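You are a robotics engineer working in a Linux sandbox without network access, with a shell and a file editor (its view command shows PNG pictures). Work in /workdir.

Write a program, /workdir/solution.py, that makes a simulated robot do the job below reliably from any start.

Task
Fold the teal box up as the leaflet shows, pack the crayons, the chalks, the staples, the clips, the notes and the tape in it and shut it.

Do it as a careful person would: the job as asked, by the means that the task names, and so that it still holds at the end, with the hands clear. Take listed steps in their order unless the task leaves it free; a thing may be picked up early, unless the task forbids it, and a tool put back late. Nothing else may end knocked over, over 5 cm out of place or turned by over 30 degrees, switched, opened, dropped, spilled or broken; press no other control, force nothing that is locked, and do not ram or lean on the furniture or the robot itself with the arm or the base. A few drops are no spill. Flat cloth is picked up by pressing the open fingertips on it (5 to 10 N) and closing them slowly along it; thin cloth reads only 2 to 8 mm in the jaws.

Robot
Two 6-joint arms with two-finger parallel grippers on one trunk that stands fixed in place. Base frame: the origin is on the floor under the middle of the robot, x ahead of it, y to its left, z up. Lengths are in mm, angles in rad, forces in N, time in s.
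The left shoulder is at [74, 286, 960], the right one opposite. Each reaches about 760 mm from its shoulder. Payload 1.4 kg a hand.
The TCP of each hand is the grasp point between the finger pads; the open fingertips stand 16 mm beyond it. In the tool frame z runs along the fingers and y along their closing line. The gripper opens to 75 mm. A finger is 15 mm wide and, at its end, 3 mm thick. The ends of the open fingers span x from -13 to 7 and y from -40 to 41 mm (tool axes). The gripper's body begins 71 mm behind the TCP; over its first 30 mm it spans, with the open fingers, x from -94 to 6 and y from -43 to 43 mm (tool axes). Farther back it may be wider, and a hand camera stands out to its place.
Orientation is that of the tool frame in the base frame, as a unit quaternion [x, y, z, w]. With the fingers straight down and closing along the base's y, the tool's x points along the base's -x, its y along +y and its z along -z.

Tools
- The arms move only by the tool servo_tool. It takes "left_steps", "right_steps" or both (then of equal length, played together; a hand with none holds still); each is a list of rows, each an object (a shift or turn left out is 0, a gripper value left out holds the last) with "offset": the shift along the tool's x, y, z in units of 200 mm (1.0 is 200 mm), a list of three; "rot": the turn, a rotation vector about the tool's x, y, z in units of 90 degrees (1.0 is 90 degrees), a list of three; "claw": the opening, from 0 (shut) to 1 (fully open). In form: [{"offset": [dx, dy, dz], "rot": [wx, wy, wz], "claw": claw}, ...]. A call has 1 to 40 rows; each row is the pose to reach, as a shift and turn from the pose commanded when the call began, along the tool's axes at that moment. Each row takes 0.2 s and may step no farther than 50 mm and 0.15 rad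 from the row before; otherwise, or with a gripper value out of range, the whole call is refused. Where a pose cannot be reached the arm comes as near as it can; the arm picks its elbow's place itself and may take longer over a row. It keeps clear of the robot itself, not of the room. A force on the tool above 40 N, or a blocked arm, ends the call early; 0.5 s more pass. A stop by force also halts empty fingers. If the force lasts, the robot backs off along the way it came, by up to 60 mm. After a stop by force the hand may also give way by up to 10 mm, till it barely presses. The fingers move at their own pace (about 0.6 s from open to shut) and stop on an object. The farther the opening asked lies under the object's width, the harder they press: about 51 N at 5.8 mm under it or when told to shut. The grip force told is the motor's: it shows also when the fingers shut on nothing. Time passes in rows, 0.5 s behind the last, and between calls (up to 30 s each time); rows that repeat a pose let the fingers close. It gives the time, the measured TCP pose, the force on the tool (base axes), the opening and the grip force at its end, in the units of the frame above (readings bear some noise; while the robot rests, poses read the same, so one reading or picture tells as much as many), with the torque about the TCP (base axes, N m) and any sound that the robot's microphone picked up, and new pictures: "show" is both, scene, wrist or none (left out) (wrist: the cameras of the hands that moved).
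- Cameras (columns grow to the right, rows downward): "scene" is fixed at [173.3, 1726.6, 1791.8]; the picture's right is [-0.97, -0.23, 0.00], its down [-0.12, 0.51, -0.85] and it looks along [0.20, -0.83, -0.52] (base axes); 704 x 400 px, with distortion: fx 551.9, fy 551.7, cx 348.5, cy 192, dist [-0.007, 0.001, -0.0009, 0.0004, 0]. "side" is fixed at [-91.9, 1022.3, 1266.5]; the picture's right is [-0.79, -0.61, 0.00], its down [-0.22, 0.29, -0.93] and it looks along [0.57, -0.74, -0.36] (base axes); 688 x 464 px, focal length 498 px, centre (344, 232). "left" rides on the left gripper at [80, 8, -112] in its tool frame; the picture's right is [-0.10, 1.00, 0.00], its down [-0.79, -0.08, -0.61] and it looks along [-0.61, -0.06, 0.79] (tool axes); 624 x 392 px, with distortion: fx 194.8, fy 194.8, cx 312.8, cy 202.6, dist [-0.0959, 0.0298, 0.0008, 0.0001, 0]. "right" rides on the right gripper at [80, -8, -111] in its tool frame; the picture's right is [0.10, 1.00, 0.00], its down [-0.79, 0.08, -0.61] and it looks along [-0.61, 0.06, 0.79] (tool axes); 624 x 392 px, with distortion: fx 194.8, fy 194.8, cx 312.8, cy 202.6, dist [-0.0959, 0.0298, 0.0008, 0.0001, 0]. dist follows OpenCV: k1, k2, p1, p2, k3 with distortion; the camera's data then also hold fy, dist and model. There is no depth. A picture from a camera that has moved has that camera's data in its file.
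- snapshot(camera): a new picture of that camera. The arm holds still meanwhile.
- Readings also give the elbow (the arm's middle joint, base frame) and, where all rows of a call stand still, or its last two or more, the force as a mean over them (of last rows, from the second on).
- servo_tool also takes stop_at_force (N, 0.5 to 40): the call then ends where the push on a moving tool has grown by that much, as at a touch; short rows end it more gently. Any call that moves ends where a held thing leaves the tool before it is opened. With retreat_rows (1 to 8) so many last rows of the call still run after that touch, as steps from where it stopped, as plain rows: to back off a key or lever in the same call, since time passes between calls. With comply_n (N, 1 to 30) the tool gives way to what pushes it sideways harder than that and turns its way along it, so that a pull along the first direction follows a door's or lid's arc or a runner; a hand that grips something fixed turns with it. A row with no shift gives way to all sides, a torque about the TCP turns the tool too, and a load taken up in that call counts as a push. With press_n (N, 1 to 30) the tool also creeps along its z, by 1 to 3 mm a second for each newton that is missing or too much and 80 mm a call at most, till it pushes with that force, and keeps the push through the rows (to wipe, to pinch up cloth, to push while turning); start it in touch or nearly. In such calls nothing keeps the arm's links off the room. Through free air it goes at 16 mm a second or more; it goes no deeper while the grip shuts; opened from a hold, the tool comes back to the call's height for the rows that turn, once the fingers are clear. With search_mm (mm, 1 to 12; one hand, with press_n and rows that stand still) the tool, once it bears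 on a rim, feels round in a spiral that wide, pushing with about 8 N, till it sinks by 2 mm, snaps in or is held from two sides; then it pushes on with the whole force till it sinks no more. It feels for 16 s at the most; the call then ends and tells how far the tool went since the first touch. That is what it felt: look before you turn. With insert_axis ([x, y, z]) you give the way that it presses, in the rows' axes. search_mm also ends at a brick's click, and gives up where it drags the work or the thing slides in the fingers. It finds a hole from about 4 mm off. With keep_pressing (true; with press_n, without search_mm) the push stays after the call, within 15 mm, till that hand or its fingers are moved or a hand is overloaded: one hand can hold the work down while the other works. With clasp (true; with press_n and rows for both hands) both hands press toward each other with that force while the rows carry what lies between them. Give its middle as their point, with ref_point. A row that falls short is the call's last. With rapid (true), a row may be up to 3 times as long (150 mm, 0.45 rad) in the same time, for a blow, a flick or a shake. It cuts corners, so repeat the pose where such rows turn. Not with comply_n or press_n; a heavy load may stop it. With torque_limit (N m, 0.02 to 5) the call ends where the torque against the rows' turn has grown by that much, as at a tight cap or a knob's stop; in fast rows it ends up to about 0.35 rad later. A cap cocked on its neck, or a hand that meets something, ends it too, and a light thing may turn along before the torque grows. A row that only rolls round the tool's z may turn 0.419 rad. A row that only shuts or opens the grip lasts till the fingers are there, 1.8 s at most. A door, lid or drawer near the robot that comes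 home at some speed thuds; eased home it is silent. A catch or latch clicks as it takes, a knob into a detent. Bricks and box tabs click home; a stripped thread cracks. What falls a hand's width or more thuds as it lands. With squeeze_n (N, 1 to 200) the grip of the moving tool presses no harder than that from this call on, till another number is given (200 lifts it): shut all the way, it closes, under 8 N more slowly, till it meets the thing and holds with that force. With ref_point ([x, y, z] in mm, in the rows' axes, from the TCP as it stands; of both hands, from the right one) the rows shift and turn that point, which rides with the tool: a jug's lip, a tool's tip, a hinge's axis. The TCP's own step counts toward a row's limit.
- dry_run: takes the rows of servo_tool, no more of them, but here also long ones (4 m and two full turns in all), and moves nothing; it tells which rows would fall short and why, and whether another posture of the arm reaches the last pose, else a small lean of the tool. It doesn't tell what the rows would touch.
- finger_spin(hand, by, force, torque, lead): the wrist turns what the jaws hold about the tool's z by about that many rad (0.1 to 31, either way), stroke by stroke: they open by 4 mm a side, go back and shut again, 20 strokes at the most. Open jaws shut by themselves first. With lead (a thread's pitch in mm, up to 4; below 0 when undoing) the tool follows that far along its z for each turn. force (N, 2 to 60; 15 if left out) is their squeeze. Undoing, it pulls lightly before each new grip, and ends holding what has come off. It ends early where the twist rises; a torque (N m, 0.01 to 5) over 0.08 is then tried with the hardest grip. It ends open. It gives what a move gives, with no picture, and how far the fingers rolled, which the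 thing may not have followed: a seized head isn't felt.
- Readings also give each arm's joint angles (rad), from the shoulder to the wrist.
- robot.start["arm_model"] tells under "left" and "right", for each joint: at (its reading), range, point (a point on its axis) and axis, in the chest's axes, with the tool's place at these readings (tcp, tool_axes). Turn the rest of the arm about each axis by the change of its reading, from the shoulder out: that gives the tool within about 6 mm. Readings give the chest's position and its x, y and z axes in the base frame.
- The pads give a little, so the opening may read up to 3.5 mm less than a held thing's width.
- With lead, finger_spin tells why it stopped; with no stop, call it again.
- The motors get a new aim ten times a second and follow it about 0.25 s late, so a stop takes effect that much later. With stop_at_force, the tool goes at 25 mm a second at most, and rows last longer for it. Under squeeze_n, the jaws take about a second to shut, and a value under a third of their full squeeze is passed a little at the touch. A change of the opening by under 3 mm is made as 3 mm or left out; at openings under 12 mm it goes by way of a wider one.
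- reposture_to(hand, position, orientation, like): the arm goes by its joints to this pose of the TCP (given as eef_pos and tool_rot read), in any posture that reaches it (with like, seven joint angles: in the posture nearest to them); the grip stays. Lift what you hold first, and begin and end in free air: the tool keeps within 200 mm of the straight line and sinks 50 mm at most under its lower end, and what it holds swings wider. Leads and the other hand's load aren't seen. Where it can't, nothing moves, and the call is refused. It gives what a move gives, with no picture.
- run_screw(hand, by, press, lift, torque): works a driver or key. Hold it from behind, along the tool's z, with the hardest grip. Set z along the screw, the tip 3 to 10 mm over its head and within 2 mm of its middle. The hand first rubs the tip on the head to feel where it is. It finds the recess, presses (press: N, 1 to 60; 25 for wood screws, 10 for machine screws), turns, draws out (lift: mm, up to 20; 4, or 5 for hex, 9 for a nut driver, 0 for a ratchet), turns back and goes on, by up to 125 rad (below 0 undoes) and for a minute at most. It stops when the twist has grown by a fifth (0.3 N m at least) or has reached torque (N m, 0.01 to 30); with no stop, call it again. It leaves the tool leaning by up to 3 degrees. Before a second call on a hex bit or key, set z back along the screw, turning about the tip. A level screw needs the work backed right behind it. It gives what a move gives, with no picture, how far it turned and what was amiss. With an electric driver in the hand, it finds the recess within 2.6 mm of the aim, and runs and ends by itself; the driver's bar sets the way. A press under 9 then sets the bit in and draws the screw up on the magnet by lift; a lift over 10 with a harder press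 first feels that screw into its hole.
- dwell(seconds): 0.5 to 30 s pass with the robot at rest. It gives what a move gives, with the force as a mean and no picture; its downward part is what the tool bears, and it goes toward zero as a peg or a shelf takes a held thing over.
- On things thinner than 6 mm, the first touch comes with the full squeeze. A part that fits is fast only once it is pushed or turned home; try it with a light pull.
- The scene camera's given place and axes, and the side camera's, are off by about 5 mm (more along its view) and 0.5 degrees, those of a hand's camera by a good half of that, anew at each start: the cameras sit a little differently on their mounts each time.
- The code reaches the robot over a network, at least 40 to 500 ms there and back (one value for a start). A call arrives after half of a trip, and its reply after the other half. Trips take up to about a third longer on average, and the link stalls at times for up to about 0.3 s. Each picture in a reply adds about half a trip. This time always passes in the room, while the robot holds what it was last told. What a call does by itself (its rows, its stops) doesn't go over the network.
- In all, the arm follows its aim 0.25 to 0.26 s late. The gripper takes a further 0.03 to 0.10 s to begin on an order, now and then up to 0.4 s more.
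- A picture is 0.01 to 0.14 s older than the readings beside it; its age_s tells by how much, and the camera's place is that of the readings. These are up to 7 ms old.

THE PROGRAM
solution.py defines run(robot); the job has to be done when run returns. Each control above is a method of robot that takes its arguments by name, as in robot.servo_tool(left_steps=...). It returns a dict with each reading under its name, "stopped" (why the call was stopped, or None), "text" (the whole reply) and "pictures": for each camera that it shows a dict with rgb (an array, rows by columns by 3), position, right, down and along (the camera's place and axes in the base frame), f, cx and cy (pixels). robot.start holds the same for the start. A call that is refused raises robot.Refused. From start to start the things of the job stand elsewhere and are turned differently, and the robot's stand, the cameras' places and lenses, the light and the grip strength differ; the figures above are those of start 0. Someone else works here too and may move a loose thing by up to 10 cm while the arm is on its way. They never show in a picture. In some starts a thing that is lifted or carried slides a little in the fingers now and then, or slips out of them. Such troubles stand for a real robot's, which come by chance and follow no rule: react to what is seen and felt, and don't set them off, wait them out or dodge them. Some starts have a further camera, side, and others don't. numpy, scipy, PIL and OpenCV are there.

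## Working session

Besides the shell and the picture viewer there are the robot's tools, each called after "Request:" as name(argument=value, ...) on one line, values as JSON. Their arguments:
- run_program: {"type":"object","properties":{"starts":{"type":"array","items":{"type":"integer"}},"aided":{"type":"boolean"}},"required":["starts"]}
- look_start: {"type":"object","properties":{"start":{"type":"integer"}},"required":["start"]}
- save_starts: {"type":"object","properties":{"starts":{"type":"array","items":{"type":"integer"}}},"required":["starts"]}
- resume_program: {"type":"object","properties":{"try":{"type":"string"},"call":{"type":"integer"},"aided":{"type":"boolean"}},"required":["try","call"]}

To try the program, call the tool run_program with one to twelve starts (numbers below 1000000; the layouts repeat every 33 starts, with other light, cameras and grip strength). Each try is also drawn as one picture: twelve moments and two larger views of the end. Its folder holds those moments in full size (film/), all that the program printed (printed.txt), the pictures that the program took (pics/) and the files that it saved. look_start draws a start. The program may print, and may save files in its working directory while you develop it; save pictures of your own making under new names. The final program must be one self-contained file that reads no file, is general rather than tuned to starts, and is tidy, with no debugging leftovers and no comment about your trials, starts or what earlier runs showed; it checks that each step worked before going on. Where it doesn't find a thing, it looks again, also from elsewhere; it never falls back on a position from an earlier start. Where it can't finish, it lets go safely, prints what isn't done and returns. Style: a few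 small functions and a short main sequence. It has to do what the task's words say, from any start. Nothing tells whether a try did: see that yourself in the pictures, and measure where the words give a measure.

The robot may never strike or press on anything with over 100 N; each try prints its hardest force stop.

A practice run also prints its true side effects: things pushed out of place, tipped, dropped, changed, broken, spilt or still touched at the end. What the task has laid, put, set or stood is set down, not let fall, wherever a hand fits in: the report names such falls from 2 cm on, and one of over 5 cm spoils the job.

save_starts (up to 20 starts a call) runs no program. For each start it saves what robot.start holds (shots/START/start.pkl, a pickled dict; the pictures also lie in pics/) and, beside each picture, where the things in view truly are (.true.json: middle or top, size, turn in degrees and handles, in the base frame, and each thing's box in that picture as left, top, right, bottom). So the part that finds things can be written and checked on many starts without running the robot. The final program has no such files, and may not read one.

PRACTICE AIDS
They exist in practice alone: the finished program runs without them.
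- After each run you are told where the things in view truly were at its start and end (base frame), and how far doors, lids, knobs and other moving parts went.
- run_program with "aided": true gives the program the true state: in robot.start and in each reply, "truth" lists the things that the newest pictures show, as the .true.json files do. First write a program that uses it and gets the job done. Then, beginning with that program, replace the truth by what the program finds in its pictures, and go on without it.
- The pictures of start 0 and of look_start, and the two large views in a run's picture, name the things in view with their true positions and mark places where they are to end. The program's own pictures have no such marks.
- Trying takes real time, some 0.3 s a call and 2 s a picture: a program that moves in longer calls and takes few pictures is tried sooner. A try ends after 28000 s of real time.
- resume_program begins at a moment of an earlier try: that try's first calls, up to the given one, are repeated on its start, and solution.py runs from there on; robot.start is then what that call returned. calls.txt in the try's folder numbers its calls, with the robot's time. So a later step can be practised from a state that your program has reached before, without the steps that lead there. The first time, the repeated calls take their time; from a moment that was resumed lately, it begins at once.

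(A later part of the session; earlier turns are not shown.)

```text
start 14: the program ran to its end; ended at 2358 s after 1193 calls; force stops 6, the hardest at 40 N; side effects: none; picture: runs/096_start14/film.png
truly, at the start (base frame, mm): teal box middle [318.0, 139.0, 741.0], turned 28.0 degrees; crayons middle [392.0, -322.0, 761.0], turned 177.0 degrees; teal box inside top [317.0, 141.0, 743.0], turned 28.0 degrees; chalks middle [282.0, -316.0, 761.0], turned 177.0 degrees; staples middle [397.0, -234.0, 760.0], turned 177.0 degrees; clips middle [287.0, -228.0, 761.0], turned 177.0 degrees; notes middle [402.0, -146.0, 761.0], turned 177.0 degrees; tape middle [292.0, -140.0, 761.0], turned 177.0 degrees; teal box left front ear middle [252.0, -10.0, 741.0], turned to -0.0 degrees (shut 90.0, open 0.0); order board middle [342.0, -231.0, 746.0], turned 177.0 degrees; teal box left side middle [204.0, 78.0, 741.0], turned to 0.0 degrees (shut 90.0, open 0.0); teal box front wall middle [364.0, 54.0, 741.0], turned to -0.0 degrees (shut 90.0, open 0.0); teal box wall top middle [376.0, 31.0, 741.0], turned to -0.0 degrees (shut 90.0, open 0.0); teal box inner wall middle [388.0, 9.0, 741.0], turned to -0.0 degrees (shut 90.0, open 0.0); teal box left back ear middle [159.0, 162.0, 741.0], turned to 0.0 degrees (shut 90.0, open 0.0); teal box back wall middle [272.0, 224.0, 741.0], turned to -0.0 degrees (shut 90.0, open 0.0)
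truly, at the end (base frame, mm): teal box middle [331.0, 37.0, 741.0], turned -7.0 degrees; crayons middle [274.0, 58.0, 752.0], turned -97.0 degrees; teal box inside top [331.0, 39.0, 743.0], turned -7.0 degrees; chalks middle [271.0, 58.0, 770.0], turned -98.0 degrees; staples middle [331.0, 55.0, 769.0], turned -97.0 degrees; clips middle [333.0, 48.0, 752.0], turned -97.0 degrees; notes middle [390.0, 49.0, 752.0], turned 174.0 degrees; tape middle [391.0, 47.0, 770.0], turned 135.0 degrees; order board middle [342.0, -231.0, 746.0], turned 177.0 degrees; teal box left back ear middle [259.0, 116.0, 764.0], turned to 93.0 degrees (shut 90.0, open 0.0); yellow t-shirt middle [302.0, -846.0, 766.0], its own corners (two of the hem, then the upper outer ends) [[320.0, -854.0, 741.0], [286.0, -795.0, 741.0], [264.0, -759.0, 745.0], [368.0, -919.0, 741.0]], the middle of its top edge [302.0, -731.0, 741.0], 24% lying open
truly, parts that move: teal box left front ear turns from 90 (shut) to 0 (open) degrees: -0 at the start, -78.8 to 165.2 on the way, 89.6 at the end; teal box left side turns from 90 (shut) to 0 (open) degrees: 0 at the start, 0 to 162.5 on the way, 90.2 at the end; teal box front wall turns from 90 (shut) to 0 (open) degrees: -0 at the start, -0 to 90.8 on the way, 89.4 at the end; teal box wall top turns from 90 (shut) to 0 (open) degrees: -0 at the start, -0 to 98 on the way, 91.5 at the end; teal box inner wall turns from 90 (shut) to 0 (open) degrees: -0 at the start, -0 to 110.7 on the way, 87.6 at the end; teal box left back ear turns from 90 (shut) to 0 (open) degrees: 0 at the start, -78.8 to 164.8 on the way, 93 at the end; teal box back wall turns from 90 (shut) to 0 (open) degrees: -0 at the start, -1.1 to 90.9 on the way, 87.7 at the end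; teal box right side turns from 90 (shut) to 0 (open) degrees: 0 at the start, 0 to 158 on the way, 90.7 at the end
get_beari:46 fold_side:349 fold_fron:462 lock_wall:502 fold_back:982 pack_all:1131 shut_lid:1192 2072s stops 7 BAD 11
The box is folded, packed and shut.

start 6: the program ran to its end; ended at 2110 s after 900 calls; force stops 0; side effects: none; picture: runs/096_start6/film.png
truly, at the start (base frame, mm): teal box middle [456.0, 164.0, 741.0], turned -90.0 degrees; crayons middle [475.0, -71.0, 761.0], turned -75.0 degrees; teal box inside top [458.0, 164.0, 743.0], turned -90.0 degrees; chalks middle [504.0, -177.0, 761.0], turned -75.0 degrees; staples middle [390.0, -94.0, 760.0], turned -75.0 degrees; clips middle [419.0, -200.0, 761.0], turned -75.0 degrees; notes middle [305.0, -117.0, 761.0], turned -75.0 degrees; tape middle [334.0, -223.0, 761.0], turned -75.0 degrees; order board middle [405.0, -147.0, 746.0], turned -75.0 degrees; teal box right front ear middle [357.0, 35.0, 741.0], turned to -0.0 degrees (shut 90.0, open 0.0); teal box inner wall middle [308.0, 164.0, 741.0], turned to 0.0 degrees (shut 90.0, open 0.0); teal box wall top middle [333.0, 164.0, 741.0], turned to -0.0 degrees (shut 90.0, open 0.0); teal box front wall middle [359.0, 164.0, 741.0], turned to -0.0 degrees (shut 90.0, open 0.0); teal box right side middle [457.0, 35.0, 741.0], turned to 0.0 degrees (shut 90.0, open 0.0); teal box left front ear middle [356.0, 293.0, 741.0], turned to -0.0 degrees (shut 90.0, open 0.0); teal box right back ear middle [553.0, 36.0, 741.0], turned to 0.0 degrees (shut 90.0, open 0.0)
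truly, at the end (base frame, mm): teal box middle [339.0, 96.0, 741.0], turned 1.0 degrees; crayons middle [276.0, 107.0, 752.0], turned -88.0 degrees; teal box inside top [338.0, 98.0, 743.0], turned 1.0 degrees; chalks middle [279.0, 111.0, 770.0], turned -88.0 degrees; staples middle [336.0, 108.0, 769.0], turned -89.0 degrees; clips middle [338.0, 106.0, 752.0], turned -88.0 degrees; notes middle [397.0, 108.0, 752.0], turned 1.0 degrees; tape middle [396.0, 119.0, 770.0], turned -77.0 degrees; teal box left back ear middle [256.0, 163.0, 763.0], turned to 94.5 degrees (shut 90.0, open 0.0); teal box back wall middle [337.0, 171.0, 764.0], turned to 87.6 degrees (shut 90.0, open 0.0); yellow t-shirt middle [352.0, -796.0, 766.0], its own corners (two of the hem, then the upper outer ends) [[370.0, -804.0, 741.0], [336.0, -745.0, 741.0], [314.0, -709.0, 745.0], [418.0, -869.0, 741.0]], the middle of its top edge [352.0, -681.0, 741.0], 24% lying open; teal box right back ear middle [418.0, 167.0, 764.0], turned to 93.7 degrees (shut 90.0, open 0.0); order board middle [405.0, -147.0, 746.0], turned -75.0 degrees; teal box left lid wing middle [240.0, 98.0, 770.0], turned to 103.1 degrees (shut 90.0, open 0.0); teal box lid middle [338.0, 103.0, 787.0], turned to 92.1 degrees (shut 90.0, open 0.0); teal box left side middle [233.0, 94.0, 764.0], turned to 91.4 degrees (shut 90.0, open 0.0)
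truly, parts that move: teal box right front ear turns from 90 (shut) to 0 (open) degrees: -0 at the start, -77.6 to 163.8 on the way, 89.6 at the end; teal box inner wall turns from 90 (shut) to 0 (open) degrees: 0 at the start, 0 to 109.6 on the way, 90.5 at the end; teal box wall top turns from 90 (shut) to 0 (open) degrees: -0 at the start, -0.1 to 98.8 on the way, 88.6 at the end; teal box front wall turns from 90 (shut) to 0 (open) degrees: -0 at the start, -0 to 91.4 on the way, 89.4 at the end; teal box right side turns from 90 (shut) to 0 (open) degrees: 0 at the start, 0 to 162.1 on the way, 90.1 at the end; teal box left front ear turns from 90 (shut) to 0 (open) degrees: -0 at the start, -78.8 to 165.7 on the way, 89.6 at the end; teal box right back ear turns from 90 (shut) to 0 (open) degrees: 0 at the start, -78.1 to 172 on the way, 93.7 at the end; teal box back wall turns from 90 (shut) to 0 (open) degrees: -0 at the start, -1.1 to 91 on the way, 87.6 at the end
get_beari:72 fold_side:259 fold_fron:372 lock_wall:409 fold_back:699 pack_all:847 shut_lid:899 1805s stops 0 BAD 3
The box is folded, packed and shut.

start 10: the program ran to its end; ended at 1930 s after 915 calls; force stops 4, the hardest at 40 N; side effects: none; picture: runs/096_start10/film.png
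truly, at the start (base frame, mm): teal box middle [440.0, 230.0, 741.0], turned -111.0 degrees; crayons middle [454.0, -314.0, 761.0], turned 159.0 degrees; teal box inside top [441.0, 229.0, 743.0], turned -111.0 degrees; chalks middle [352.0, -274.0, 761.0], turned 159.0 degrees; staples middle [486.0, -232.0, 760.0], turned 159.0 degrees; clips middle [383.0, -192.0, 761.0], turned 159.0 degrees; notes middle [518.0, -150.0, 761.0], turned 159.0 degrees; tape middle [415.0, -110.0, 761.0], turned 159.0 degrees; teal box right front ear middle [301.0, 145.0, 741.0], turned to -0.0 degrees (shut 90.0, open 0.0); teal box right side middle [393.0, 109.0, 741.0], turned to 0.0 degrees (shut 90.0, open 0.0); teal box right back ear middle [483.0, 75.0, 741.0], turned to 0.0 degrees (shut 90.0, open 0.0); teal box front wall middle [349.0, 264.0, 741.0], turned to -0.0 degrees (shut 90.0, open 0.0); order board middle [435.0, -212.0, 746.0], turned 159.0 degrees; teal box wall top middle [325.0, 274.0, 741.0], turned to -0.0 degrees (shut 90.0, open 0.0); teal box inner wall middle [301.0, 283.0, 741.0], turned to 0.0 degrees (shut 90.0, open 0.0); teal box back wall middle [530.0, 195.0, 741.0], turned to -0.0 degrees (shut 90.0, open 0.0)
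truly, at the end (base frame, mm): teal box middle [368.0, 61.0, 741.0], turned 0.0 degrees; crayons middle [306.0, 73.0, 752.0], turned -90.0 degrees; teal box inside top [368.0, 63.0, 743.0], turned 0.0 degrees; chalks middle [305.0, 70.0, 770.0], turned -89.0 degrees; staples middle [365.0, 76.0, 769.0], turned -90.0 degrees; clips middle [365.0, 87.0, 752.0], turned 89.0 degrees; notes middle [426.0, 72.0, 752.0], turned -180.0 degrees; tape middle [425.0, 79.0, 770.0], turned 131.0 degrees; order board middle [435.0, -212.0, 746.0], turned 159.0 degrees; teal box left back ear middle [286.0, 131.0, 764.0], turned to 91.8 degrees (shut 90.0, open 0.0); yellow t-shirt middle [402.0, -796.0, 766.0], its own corners (two of the hem, then the upper outer ends) [[420.0, -804.0, 741.0], [386.0, -745.0, 741.0], [364.0, -709.0, 745.0], [468.0, -869.0, 741.0]], the middle of its top edge [402.0, -681.0, 741.0], 24% lying open; teal box back wall middle [367.0, 137.0, 764.0], turned to 87.5 degrees (shut 90.0, open 0.0)
truly, parts that move: teal box right front ear turns from 90 (shut) to 0 (open) degrees: -0 at the start, -78.8 to 167.6 on the way, 89.6 at the end; teal box right side turns from 90 (shut) to 0 (open) degrees: 0 at the start, 0 to 163 on the way, 90.2 at the end; teal box right back ear turns from 90 (shut) to 0 (open) degrees: 0 at the start, -78.8 to 167.6 on the way, 95.9 at the end; teal box front wall turns from 90 (shut) to 0 (open) degrees: -0 at the start, -0 to 91.4 on the way, 89.3 at the end; teal box wall top turns from 90 (shut) to 0 (open) degrees: -0 at the start, -0.1 to 93.2 on the way, 90.1 at the end; teal box inner wall turns from 90 (shut) to 0 (open) degrees: 0 at the start, 0 to 106.3 on the way, 89 at the end; teal box back wall turns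 from 90 (shut) to 0 (open) degrees: -0 at the start, -1.2 to 90.8 on the way, 87.5 at the end; teal box left side turns from 90 (shut) to 0 (open) degrees: 0 at the start, 0 to 162.5 on the way, 90 at the end
get_beari:46 fold_side:197 fold_fron:325 lock_wall:362 fold_back:727 pack_all:861 shut_lid:913 1743s stops 4 BAD 0
The box is folded, packed and shut.

start 11: the program ran to its end; ended at 1941 s after 932 calls; force stops 1, the hardest at 40 N; side effects: pack tape was dropped, not set down; tape was let fall 6 cm into its place; picture: runs/096_start11/film.png
truly, at the start (base frame, mm): teal box middle [421.0, 146.0, 741.0], turned -106.0 degrees; crayons middle [587.0, -310.0, 761.0], turned -179.0 degrees; teal box inside top [422.0, 145.0, 743.0], turned -106.0 degrees; chalks middle [477.0, -311.0, 761.0], turned -179.0 degrees; staples middle [586.0, -222.0, 760.0], turned -179.0 degrees; clips middle [476.0, -223.0, 761.0], turned -179.0 degrees; notes middle [585.0, -134.0, 761.0], turned -179.0 degrees; tape middle [475.0, -135.0, 761.0], turned -179.0 degrees; teal box right front ear middle [289.0, 50.0, 741.0], turned to -0.0 degrees (shut 90.0, open 0.0); teal box right side middle [384.0, 22.0, 741.0], turned to 0.0 degrees (shut 90.0, open 0.0); teal box wall top middle [303.0, 180.0, 741.0], turned to -0.0 degrees (shut 90.0, open 0.0); teal box front wall middle [328.0, 173.0, 741.0], turned to -0.0 degrees (shut 90.0, open 0.0); teal box inner wall middle [278.0, 187.0, 741.0], turned to -0.0 degrees (shut 90.0, open 0.0); teal box right back ear middle [477.0, -5.0, 741.0], turned to 0.0 degrees (shut 90.0, open 0.0); teal box back wall middle [513.0, 118.0, 741.0], turned to -0.0 degrees (shut 90.0, open 0.0); teal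 box left front ear middle [362.0, 297.0, 741.0], turned to -0.0 degrees (shut 90.0, open 0.0)
truly, at the end (base frame, mm): teal box middle [364.0, 58.0, 741.0], turned 4.0 degrees; crayons middle [303.0, 65.0, 752.0], turned -86.0 degrees; teal box inside top [364.0, 60.0, 743.0], turned 4.0 degrees; chalks middle [301.0, 68.0, 770.0], turned -86.0 degrees; staples middle [357.0, 75.0, 769.0], turned -82.0 degrees; clips middle [360.0, 74.0, 752.0], turned -83.0 degrees; notes middle [425.0, 73.0, 752.0], turned -77.0 degrees; tape middle [419.0, 118.0, 764.0], turned 5.0 degrees; teal box left back ear middle [279.0, 121.0, 764.0], turned to 93.1 degrees (shut 90.0, open 0.0); teal box back wall middle [359.0, 133.0, 764.0], turned to 87.3 degrees (shut 90.0, open 0.0)
truly, parts that move: teal box right front ear turns from 90 (shut) to 0 (open) degrees: -0 at the start, -78.8 to 172 on the way, 89.6 at the end; teal box right side turns from 90 (shut) to 0 (open) degrees: 0 at the start, 0 to 162.8 on the way, 89.1 at the end; teal box wall top turns from 90 (shut) to 0 (open) degrees: -0 at the start, -0.1 to 97.5 on the way, 89.2 at the end; teal box front wall turns from 90 (shut) to 0 (open) degrees: -0 at the start, -0 to 91.4 on the way, 89.3 at the end; teal box inner wall turns from 90 (shut) to 0 (open) degrees: -0 at the start, -0 to 110.1 on the way, 89.9 at the end; teal box right back ear turns from 90 (shut) to 0 (open) degrees: 0 at the start, -78.8 to 170.1 on the way, 95.2 at the end; teal box back wall turns from 90 (shut) to 0 (open) degrees: -0 at the start, -1.1 to 90.8 on the way, 87.3 at the end; teal box left front ear turns from 90 (shut) to 0 (open) degrees: -0 at the start, -55 to 156.2 on the way, 89.6 at the end
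get_beari:46 fold_side:235 fold_fron:327 lock_wall:367 fold_back:663 pack_all:876 shut_lid:931 1745s stops 4 BAD 1
The box is folded, packed and shut.

start 13: the program ran to its end; ended at 1780 s after 861 calls; force stops 0; side effects: none; picture: runs/096_start13/film.png
truly, at the start (base frame, mm): teal box middle [368.0, 258.0, 741.0], turned -109.0 degrees; crayons middle [513.0, -56.0, 761.0], turned -89.0 degrees; teal box inside top [370.0, 257.0, 743.0], turned -109.0 degrees; chalks middle [514.0, -166.0, 761.0], turned -89.0 degrees; staples middle [425.0, -57.0, 760.0], turned -89.0 degrees; clips middle [426.0, -167.0, 761.0], turned -89.0 degrees; notes middle [337.0, -58.0, 761.0], turned -89.0 degrees; tape middle [338.0, -168.0, 761.0], turned -89.0 degrees; teal box right side middle [326.0, 136.0, 741.0], turned to 0.0 degrees (shut 90.0, open 0.0); teal box right front ear middle [233.0, 168.0, 741.0], turned to -0.0 degrees (shut 90.0, open 0.0); teal box front wall middle [276.0, 289.0, 741.0], turned to -0.0 degrees (shut 90.0, open 0.0); teal box right back ear middle [418.0, 105.0, 741.0], turned to 0.0 degrees (shut 90.0, open 0.0); teal box wall top middle [252.0, 297.0, 741.0], turned to -0.0 degrees (shut 90.0, open 0.0); teal box inner wall middle [228.0, 305.0, 741.0], turned to 0.0 degrees (shut 90.0, open 0.0); teal box back wall middle [460.0, 227.0, 741.0], turned to -0.0 degrees (shut 90.0, open 0.0); yellow t-shirt middle [302.0, -746.0, 766.0], its own corners (two of the hem, then the upper outer ends) [[320.0, -754.0, 741.0], [286.0, -695.0, 741.0], [264.0, -659.0, 745.0], [368.0, -819.0, 741.0]], the middle of its top edge [302.0, -631.0, 741.0], 24% lying open
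truly, at the end (base frame, mm): teal box middle [347.0, 119.0, 741.0], turned -4.0 degrees; crayons middle [289.0, 144.0, 752.0], turned -93.0 degrees; teal box inside top [347.0, 121.0, 743.0], turned -4.0 degrees; chalks middle [286.0, 136.0, 770.0], turned -93.0 degrees; staples middle [345.0, 138.0, 769.0], turned -95.0 degrees; clips middle [348.0, 129.0, 752.0], turned -94.0 degrees; notes middle [405.0, 129.0, 752.0], turned 176.0 degrees; tape middle [405.0, 134.0, 770.0], turned -118.0 degrees; yellow t-shirt middle [302.0, -746.0, 766.0], its own corners (two of the hem, then the upper outer ends) [[320.0, -754.0, 741.0], [286.0, -695.0, 741.0], [264.0, -659.0, 745.0], [368.0, -819.0, 741.0]], the middle of its top edge [302.0, -631.0, 741.0], 24% lying open; teal box left back ear middle [271.0, 195.0, 764.0], turned to 91.5 degrees (shut 90.0, open 0.0); teal box back wall middle [352.0, 194.0, 764.0], turned to 87.5 degrees (shut 90.0, open 0.0); teal box left lid wing middle [249.0, 131.0, 767.0], turned to 103.0 degrees (shut 90.0, open 0.0); teal box left side middle [241.0, 126.0, 764.0], turned to 90.9 degrees (shut 90.0, open 0.0); teal box lid middle [347.0, 126.0, 784.0], turned to 94.5 degrees (shut 90.0, open 0.0); teal box right back ear middle [432.0, 183.0, 764.0], turned to 91.2 degrees (shut 90.0, open 0.0)
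truly, parts that move: teal box right side turns from 90 (shut) to 0 (open) degrees: 0 at the start, 0 to 158.9 on the way, 90.4 at the end; teal box right front ear turns from 90 (shut) to 0 (open) degrees: -0 at the start, -67.2 to 166.5 on the way, 89.6 at the end; teal box front wall turns from 90 (shut) to 0 (open) degrees: -0 at the start, -0 to 91.4 on the way, 89.4 at the end; teal box right back ear turns from 90 (shut) to 0 (open) degrees: 0 at the start, -67.7 to 162.1 on the way, 91.2 at the end; teal box wall top turns from 90 (shut) to 0 (open) degrees: -0 at the start, -0 to 96.5 on the way, 90 at the end; teal box inner wall turns from 90 (shut) to 0 (open) degrees: 0 at the start, 0 to 110.5 on the way, 89.1 at the end; teal box back wall turns from 90 (shut) to 0 (open) degrees: -0 at the start, -1.1 to 90.8 on the way, 87.5 at the end; teal box left side turns from 90 (shut) to 0 (open) degrees: 0 at the start, 0 to 162.8 on the way, 90.9 at the end
get_beari:46 fold_side:177 fold_fron:273 lock_wall:348 fold_back:644 pack_all:781 shut_lid:860 1598s stops 2 BAD 4
The box is folded, packed and shut.

start 16: the program ran to its end; ended at 1260 s after 587 calls; force stops 2, the hardest at 40 N; side effects: none; picture: runs/096_start16/film.png
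truly, at the start (base frame, mm): teal box middle [395.0, 244.0, 741.0], turned -108.0 degrees; crayons middle [424.0, -251.0, 761.0], turned 164.0 degrees; teal box inside top [396.0, 244.0, 743.0], turned -108.0 degrees; chalks middle [318.0, -221.0, 761.0], turned 164.0 degrees; staples middle [448.0, -167.0, 760.0], turned 164.0 degrees; clips middle [342.0, -136.0, 761.0], turned 164.0 degrees; notes middle [472.0, -82.0, 761.0], turned 164.0 degrees; tape middle [367.0, -52.0, 761.0], turned 164.0 degrees; teal box right side middle [354.0, 121.0, 741.0], turned to 0.0 degrees (shut 90.0, open 0.0); teal box right front ear middle [260.0, 153.0, 741.0], turned to -0.0 degrees (shut 90.0, open 0.0); teal box right back ear middle [445.0, 92.0, 741.0], turned to 0.0 degrees (shut 90.0, open 0.0); teal box front wall middle [303.0, 274.0, 741.0], turned to -0.0 degrees (shut 90.0, open 0.0); teal box back wall middle [486.0, 214.0, 741.0], turned to -0.0 degrees (shut 90.0, open 0.0); teal box wall top middle [278.0, 283.0, 741.0], turned to -0.0 degrees (shut 90.0, open 0.0); order board middle [395.0, -151.0, 746.0], turned 164.0 degrees; teal box inner wall middle [254.0, 291.0, 741.0], turned to 0.0 degrees (shut 90.0, open 0.0)
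truly, at the end (base frame, mm): teal box middle [399.0, 300.0, 741.0], turned -177.0 degrees; crayons middle [424.0, -252.0, 761.0], turned 164.0 degrees; teal box inside top [399.0, 298.0, 743.0], turned -177.0 degrees; chalks middle [318.0, -222.0, 761.0], turned 164.0 degrees; staples middle [448.0, -168.0, 760.0], turned 164.0 degrees; clips middle [342.0, -137.0, 761.0], turned 164.0 degrees; notes middle [472.0, -83.0, 761.0], turned 164.0 degrees; tape middle [366.0, -53.0, 761.0], turned 164.0 degrees; teal box right front ear middle [317.0, 365.0, 764.0], turned to 91.0 degrees (shut 90.0, open 0.0); teal box inner wall middle [394.0, 386.0, 797.0], turned to 70.2 degrees (shut 90.0, open 0.0); teal box wall top middle [393.0, 402.0, 780.0], turned to 20.2 degrees (shut 90.0, open 0.0); teal box right side middle [292.0, 294.0, 764.0], turned to 90.6 degrees (shut 90.0, open 0.0); teal box front wall middle [394.0, 387.0, 759.0], turned to 52.3 degrees (shut 90.0, open 0.0); teal box left front ear middle [472.0, 374.0, 763.0], turned to 91.0 degrees (shut 90.0, open 0.0); teal box right back ear middle [286.0, 200.0, 764.0], turned to -26.6 degrees (shut 90.0, open 0.0); yellow t-shirt middle [352.0, -746.0, 766.0], its own corners (two of the hem, then the upper outer ends) [[370.0, -754.0, 741.0], [336.0, -695.0, 741.0], [314.0, -659.0, 745.0], [418.0, -819.0, 741.0]], the middle of its top edge [352.0, -631.0, 741.0], 24% lying open
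truly, parts that move: teal box right side turns from 90 (shut) to 0 (open) degrees: 0 at the start, 0 to 151.9 on the way, 90.6 at the end; teal box right front ear turns from 90 (shut) to 0 (open) degrees: -0 at the start, -45.7 to 163 on the way, 91 at the end; teal box right back ear turns from 90 (shut) to 0 (open) degrees: 0 at the start, -46.3 to 0.1 on the way, -26.6 at the end; teal box front wall turns from 90 (shut) to 0 (open) degrees: -0 at the start, -0 to 90.8 on the way, 52.3 at the end; teal box back wall turns from 90 (shut) to 0 (open) degrees: -0 at the start, -1 to 1.9 on the way, 0.1 at the end; teal box wall top turns from 90 (shut) to 0 (open) degrees: -0 at the start, -0.1 to 73.8 on the way, 20.2 at the end; teal box inner wall turns from 90 (shut) to 0 (open) degrees: 0 at the start, 0 to 133.9 on the way, 70.2 at the end; teal box left side turns from 90 (shut) to 0 (open) degrees: 0 at the start, 0 to 162.6 on the way, 91.5 at the end
get_beari:46 fold_side:195 fold_fron:303 1198s stops 5 BAD 3
#### 582 recover

start 18: the program ran to its end; ended at 1780 s after 756 calls; force stops 0; side effects: none; picture: runs/096_start18/film.png
truly, at the start (base frame, mm): teal box middle [387.0, 235.0, 741.0], turned -115.0 degrees; crayons middle [671.0, -187.0, 761.0], turned -139.0 degrees; teal box inside top [389.0, 234.0, 743.0], turned -115.0 degrees; chalks middle [588.0, -260.0, 761.0], turned -139.0 degrees; staples middle [613.0, -121.0, 760.0], turned -139.0 degrees; clips middle [530.0, -193.0, 761.0], turned -139.0 degrees; notes middle [555.0, -55.0, 761.0], turned -139.0 degrees; tape middle [472.0, -127.0, 761.0], turned -139.0 degrees; teal box right side middle [331.0, 118.0, 741.0], turned to 0.0 degrees (shut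 90.0, open 0.0); teal box right front ear middle [242.0, 161.0, 741.0], turned to -0.0 degrees (shut 90.0, open 0.0); teal box right back ear middle [418.0, 77.0, 741.0], turned to 0.0 degrees (shut 90.0, open 0.0); teal box front wall middle [300.0, 277.0, 741.0], turned to -0.0 degrees (shut 90.0, open 0.0); teal box wall top middle [276.0, 288.0, 741.0], turned to -0.0 degrees (shut 90.0, open 0.0); teal box inner wall middle [253.0, 299.0, 741.0], turned to -0.0 degrees (shut 90.0, open 0.0); teal box back wall middle [474.0, 193.0, 741.0], turned to -0.0 degrees (shut 90.0, open 0.0); yellow t-shirt middle [403.0, -796.0, 766.0], its own corners (two of the hem, then the upper outer ends) [[420.0, -804.0, 741.0], [386.0, -745.0, 741.0], [364.0, -709.0, 745.0], [469.0, -869.0, 741.0]], the middle of its top edge [402.0, -681.0, 741.0], 24% lying open
truly, at the end (base frame, mm): teal box middle [339.0, 25.0, 741.0], turned 2.0 degrees; crayons middle [275.0, 39.0, 770.0], turned -88.0 degrees; teal box inside top [339.0, 26.0, 743.0], turned 2.0 degrees; chalks middle [277.0, 34.0, 752.0], turned -89.0 degrees; staples middle [335.0, 40.0, 769.0], turned -87.0 degrees; clips middle [335.0, 42.0, 752.0], turned -87.0 degrees; notes middle [400.0, 38.0, 752.0], turned -88.0 degrees; tape middle [398.0, 39.0, 770.0], turned -137.0 degrees; yellow t-shirt middle [403.0, -796.0, 766.0], its own corners (two of the hem, then the upper outer ends) [[420.0, -804.0, 741.0], [386.0, -745.0, 741.0], [364.0, -709.0, 745.0], [469.0, -869.0, 741.0]], the middle of its top edge [402.0, -681.0, 741.0], 24% lying open; teal box left back ear middle [256.0, 91.0, 764.0], turned to 92.9 degrees (shut 90.0, open 0.0)
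truly, parts that move: teal box right side turns from 90 (shut) to 0 (open) degrees: 0 at the start, 0 to 159 on the way, 90.3 at the end; teal box right front ear turns from 90 (shut) to 0 (open) degrees: -0 at the start, -67.1 to 170.4 on the way, 89.6 at the end; teal box right back ear turns from 90 (shut) to 0 (open) degrees: 0 at the start, -67.5 to 170.8 on the way, 93.6 at the end; teal box front wall turns from 90 (shut) to 0 (open) degrees: -0 at the start, -0 to 91.4 on the way, 89.4 at the end; teal box wall top turns from 90 (shut) to 0 (open) degrees: -0 at the start, -0 to 96.9 on the way, 84.9 at the end; teal box inner wall turns from 90 (shut) to 0 (open) degrees: -0 at the start, -0 to 110.3 on the way, 94.1 at the end; teal box back wall turns from 90 (shut) to 0 (open) degrees: -0 at the start, -1 to 91.2 on the way, 87.7 at the end; teal box left side turns from 90 (shut) to 0 (open) degrees: 0 at the start, 0 to 159.4 on the way, 90.8 at the end
get_beari:46 fold_side:154 fold_fron:249 lock_wall:289 fold_back:573 pack_all:701 shut_lid:755 1616s stops 1 BAD 3
The box is folded, packed and shut.

start 19: the program ran to its end; ended at 1826 s after 849 calls; force stops 1, the hardest at 40 N; side effects: none; picture: runs/096_start19/film.png
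truly, at the start (base frame, mm): teal box middle [449.0, 201.0, 741.0], turned -109.0 degrees; crayons middle [319.0, -63.0, 761.0], turned -4.0 degrees; teal box inside top [450.0, 201.0, 743.0], turned -109.0 degrees; chalks middle [429.0, -71.0, 761.0], turned -4.0 degrees; staples middle [313.0, -150.0, 760.0], turned -4.0 degrees; clips middle [422.0, -159.0, 761.0], turned -4.0 degrees; notes middle [306.0, -238.0, 761.0], turned -4.0 degrees; tape middle [416.0, -246.0, 761.0], turned -4.0 degrees; teal box right front ear middle [314.0, 111.0, 741.0], turned to -0.0 degrees (shut 90.0, open 0.0); teal box right side middle [408.0, 79.0, 741.0], turned to 0.0 degrees (shut 90.0, open 0.0); order board middle [367.0, -154.0, 746.0], turned -4.0 degrees; teal box wall top middle [333.0, 240.0, 741.0], turned to -0.0 degrees (shut 90.0, open 0.0); teal box inner wall middle [309.0, 249.0, 741.0], turned to 0.0 degrees (shut 90.0, open 0.0); teal box front wall middle [357.0, 232.0, 741.0], turned to -0.0 degrees (shut 90.0, open 0.0); teal box right back ear middle [499.0, 48.0, 741.0], turned to 0.0 degrees (shut 90.0, open 0.0); teal box back wall middle [541.0, 170.0, 741.0], turned to -0.0 degrees (shut 90.0, open 0.0)
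truly, at the end (base frame, mm): teal box middle [348.0, 75.0, 741.0], turned 1.0 degrees; crayons middle [286.0, 89.0, 752.0], turned -89.0 degrees; teal box inside top [348.0, 76.0, 743.0], turned 1.0 degrees; chalks middle [285.0, 89.0, 770.0], turned -89.0 degrees; staples middle [348.0, 93.0, 769.0], turned -89.0 degrees; clips middle [345.0, 86.0, 752.0], turned 91.0 degrees; notes middle [404.0, 99.0, 752.0], turned 1.0 degrees; tape middle [406.0, 86.0, 770.0], turned -5.0 degrees; yellow t-shirt middle [352.0, -746.0, 766.0], its own corners (two of the hem, then the upper outer ends) [[370.0, -754.0, 741.0], [336.0, -695.0, 741.0], [314.0, -659.0, 745.0], [418.0, -819.0, 741.0]], the middle of its top edge [352.0, -631.0, 741.0], 24% lying open; teal box left back ear middle [266.0, 143.0, 764.0], turned to 92.7 degrees (shut 90.0, open 0.0); teal box back wall middle [347.0, 150.0, 764.0], turned to 87.4 degrees (shut 90.0, open 0.0); order board middle [368.0, -155.0, 746.0], turned -4.0 degrees
truly, parts that move: teal box right front ear turns from 90 (shut) to 0 (open) degrees: -0 at the start, -64.2 to 166 on the way, 89.6 at the end; teal box right side turns from 90 (shut) to 0 (open) degrees: 0 at the start, 0 to 158.3 on the way, 89.8 at the end; teal box wall top turns from 90 (shut) to 0 (open) degrees: -0 at the start, -0 to 98.5 on the way, 86.1 at the end; teal box inner wall turns from 90 (shut) to 0 (open) degrees: 0 at the start, 0 to 110.3 on the way, 92.9 at the end; teal box front wall turns from 90 (shut) to 0 (open) degrees: -0 at the start, -0 to 91.4 on the way, 89.4 at the end; teal box right back ear turns from 90 (shut) to 0 (open) degrees: 0 at the start, -64.6 to 169.3 on the way, 98.1 at the end; teal box back wall turns from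 90 (shut) to 0 (open) degrees: -0 at the start, -1.3 to 90.9 on the way, 87.4 at the end; teal box left side turns from 90 (shut) to 0 (open) degrees: 0 at the start, 0 to 156.9 on the way, 90.1 at the end
get_beari:46 fold_side:157 fold_fron:275 lock_wall:312 fold_back:654 pack_all:796 shut_lid:847 1661s stops 2 BAD 0
The box is folded, packed and shut.

start 21: the program ran to its end; ended at 2207 s after 960 calls; force stops 5, the hardest at 40 N; side effects: goods board was pushed out of place; picture: runs/096_start21/film.png
truly, at the start (base frame, mm): teal box middle [435.0, 138.0, 741.0], turned -99.0 degrees; crayons middle [475.0, -75.0, 761.0], turned -4.0 degrees; teal box inside top [437.0, 137.0, 743.0], turned -99.0 degrees; chalks middle [585.0, -82.0, 761.0], turned -4.0 degrees; staples middle [469.0, -162.0, 760.0], turned -4.0 degrees; clips middle [579.0, -170.0, 761.0], turned -4.0 degrees; notes middle [463.0, -250.0, 761.0], turned -4.0 degrees; tape middle [573.0, -257.0, 761.0], turned -4.0 degrees; teal box inner wall middle [289.0, 161.0, 741.0], turned to 0.0 degrees (shut 90.0, open 0.0); teal box right front ear middle [316.0, 26.0, 741.0], turned to -0.0 degrees (shut 90.0, open 0.0); teal box wall top middle [314.0, 157.0, 741.0], turned to -0.0 degrees (shut 90.0, open 0.0); teal box front wall middle [340.0, 153.0, 741.0], turned to -0.0 degrees (shut 90.0, open 0.0); teal box right side middle [414.0, 10.0, 741.0], turned to 0.0 degrees (shut 90.0, open 0.0); teal box left front ear middle [358.0, 281.0, 741.0], turned to -0.0 degrees (shut 90.0, open 0.0); teal box left side middle [456.0, 265.0, 741.0], turned to 0.0 degrees (shut 90.0, open 0.0); teal box right back ear middle [509.0, -5.0, 741.0], turned to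 0.0 degrees (shut 90.0, open 0.0)
truly, at the end (base frame, mm): teal box middle [328.0, 52.0, 741.0], turned 5.0 degrees; crayons middle [266.0, 57.0, 752.0], turned 96.0 degrees; teal box inside top [327.0, 54.0, 743.0], turned 5.0 degrees; chalks middle [264.0, 61.0, 770.0], turned 95.0 degrees; staples middle [330.0, 65.0, 769.0], turned 95.0 degrees; clips middle [326.0, 62.0, 752.0], turned 95.0 degrees; notes middle [384.0, 62.0, 752.0], turned 95.0 degrees; tape middle [384.0, 64.0, 770.0], turned 58.0 degrees; order board middle [457.0, -272.0, 746.0], turned -4.0 degrees; teal box left back ear middle [241.0, 113.0, 764.0], turned to 93.5 degrees (shut 90.0, open 0.0); teal box back wall middle [320.0, 127.0, 764.0], turned to 87.7 degrees (shut 90.0, open 0.0)
truly, parts that move: teal box inner wall turns from 90 (shut) to 0 (open) degrees: 0 at the start, 0 to 110.6 on the way, 97.3 at the end; teal box right front ear turns from 90 (shut) to 0 (open) degrees: -0 at the start, -78.7 to 169.3 on the way, 89.6 at the end; teal box wall top turns from 90 (shut) to 0 (open) degrees: -0 at the start, -0.1 to 82.5 on the way, 81.7 at the end; teal box front wall turns from 90 (shut) to 0 (open) degrees: -0 at the start, -0 to 90.8 on the way, 89.4 at the end; teal box right side turns from 90 (shut) to 0 (open) degrees: 0 at the start, 0 to 162.4 on the way, 90.4 at the end; teal box left front ear turns from 90 (shut) to 0 (open) degrees: -0 at the start, -78.8 to 159.4 on the way, 89.6 at the end; teal box left side turns from 90 (shut) to 0 (open) degrees: 0 at the start, 0 to 162.7 on the way, 90.6 at the end; teal box right back ear turns from 90 (shut) to 0 (open) degrees: 0 at the start, -78.8 to 167.5 on the way, 93.4 at the end
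get_beari:46 fold_side:227 fold_fron:322 lock_wall:389 fold_back:748 pack_all:907 shut_lid:959 1922s stops 8 BAD 3
The box is folded, packed and shut.
```

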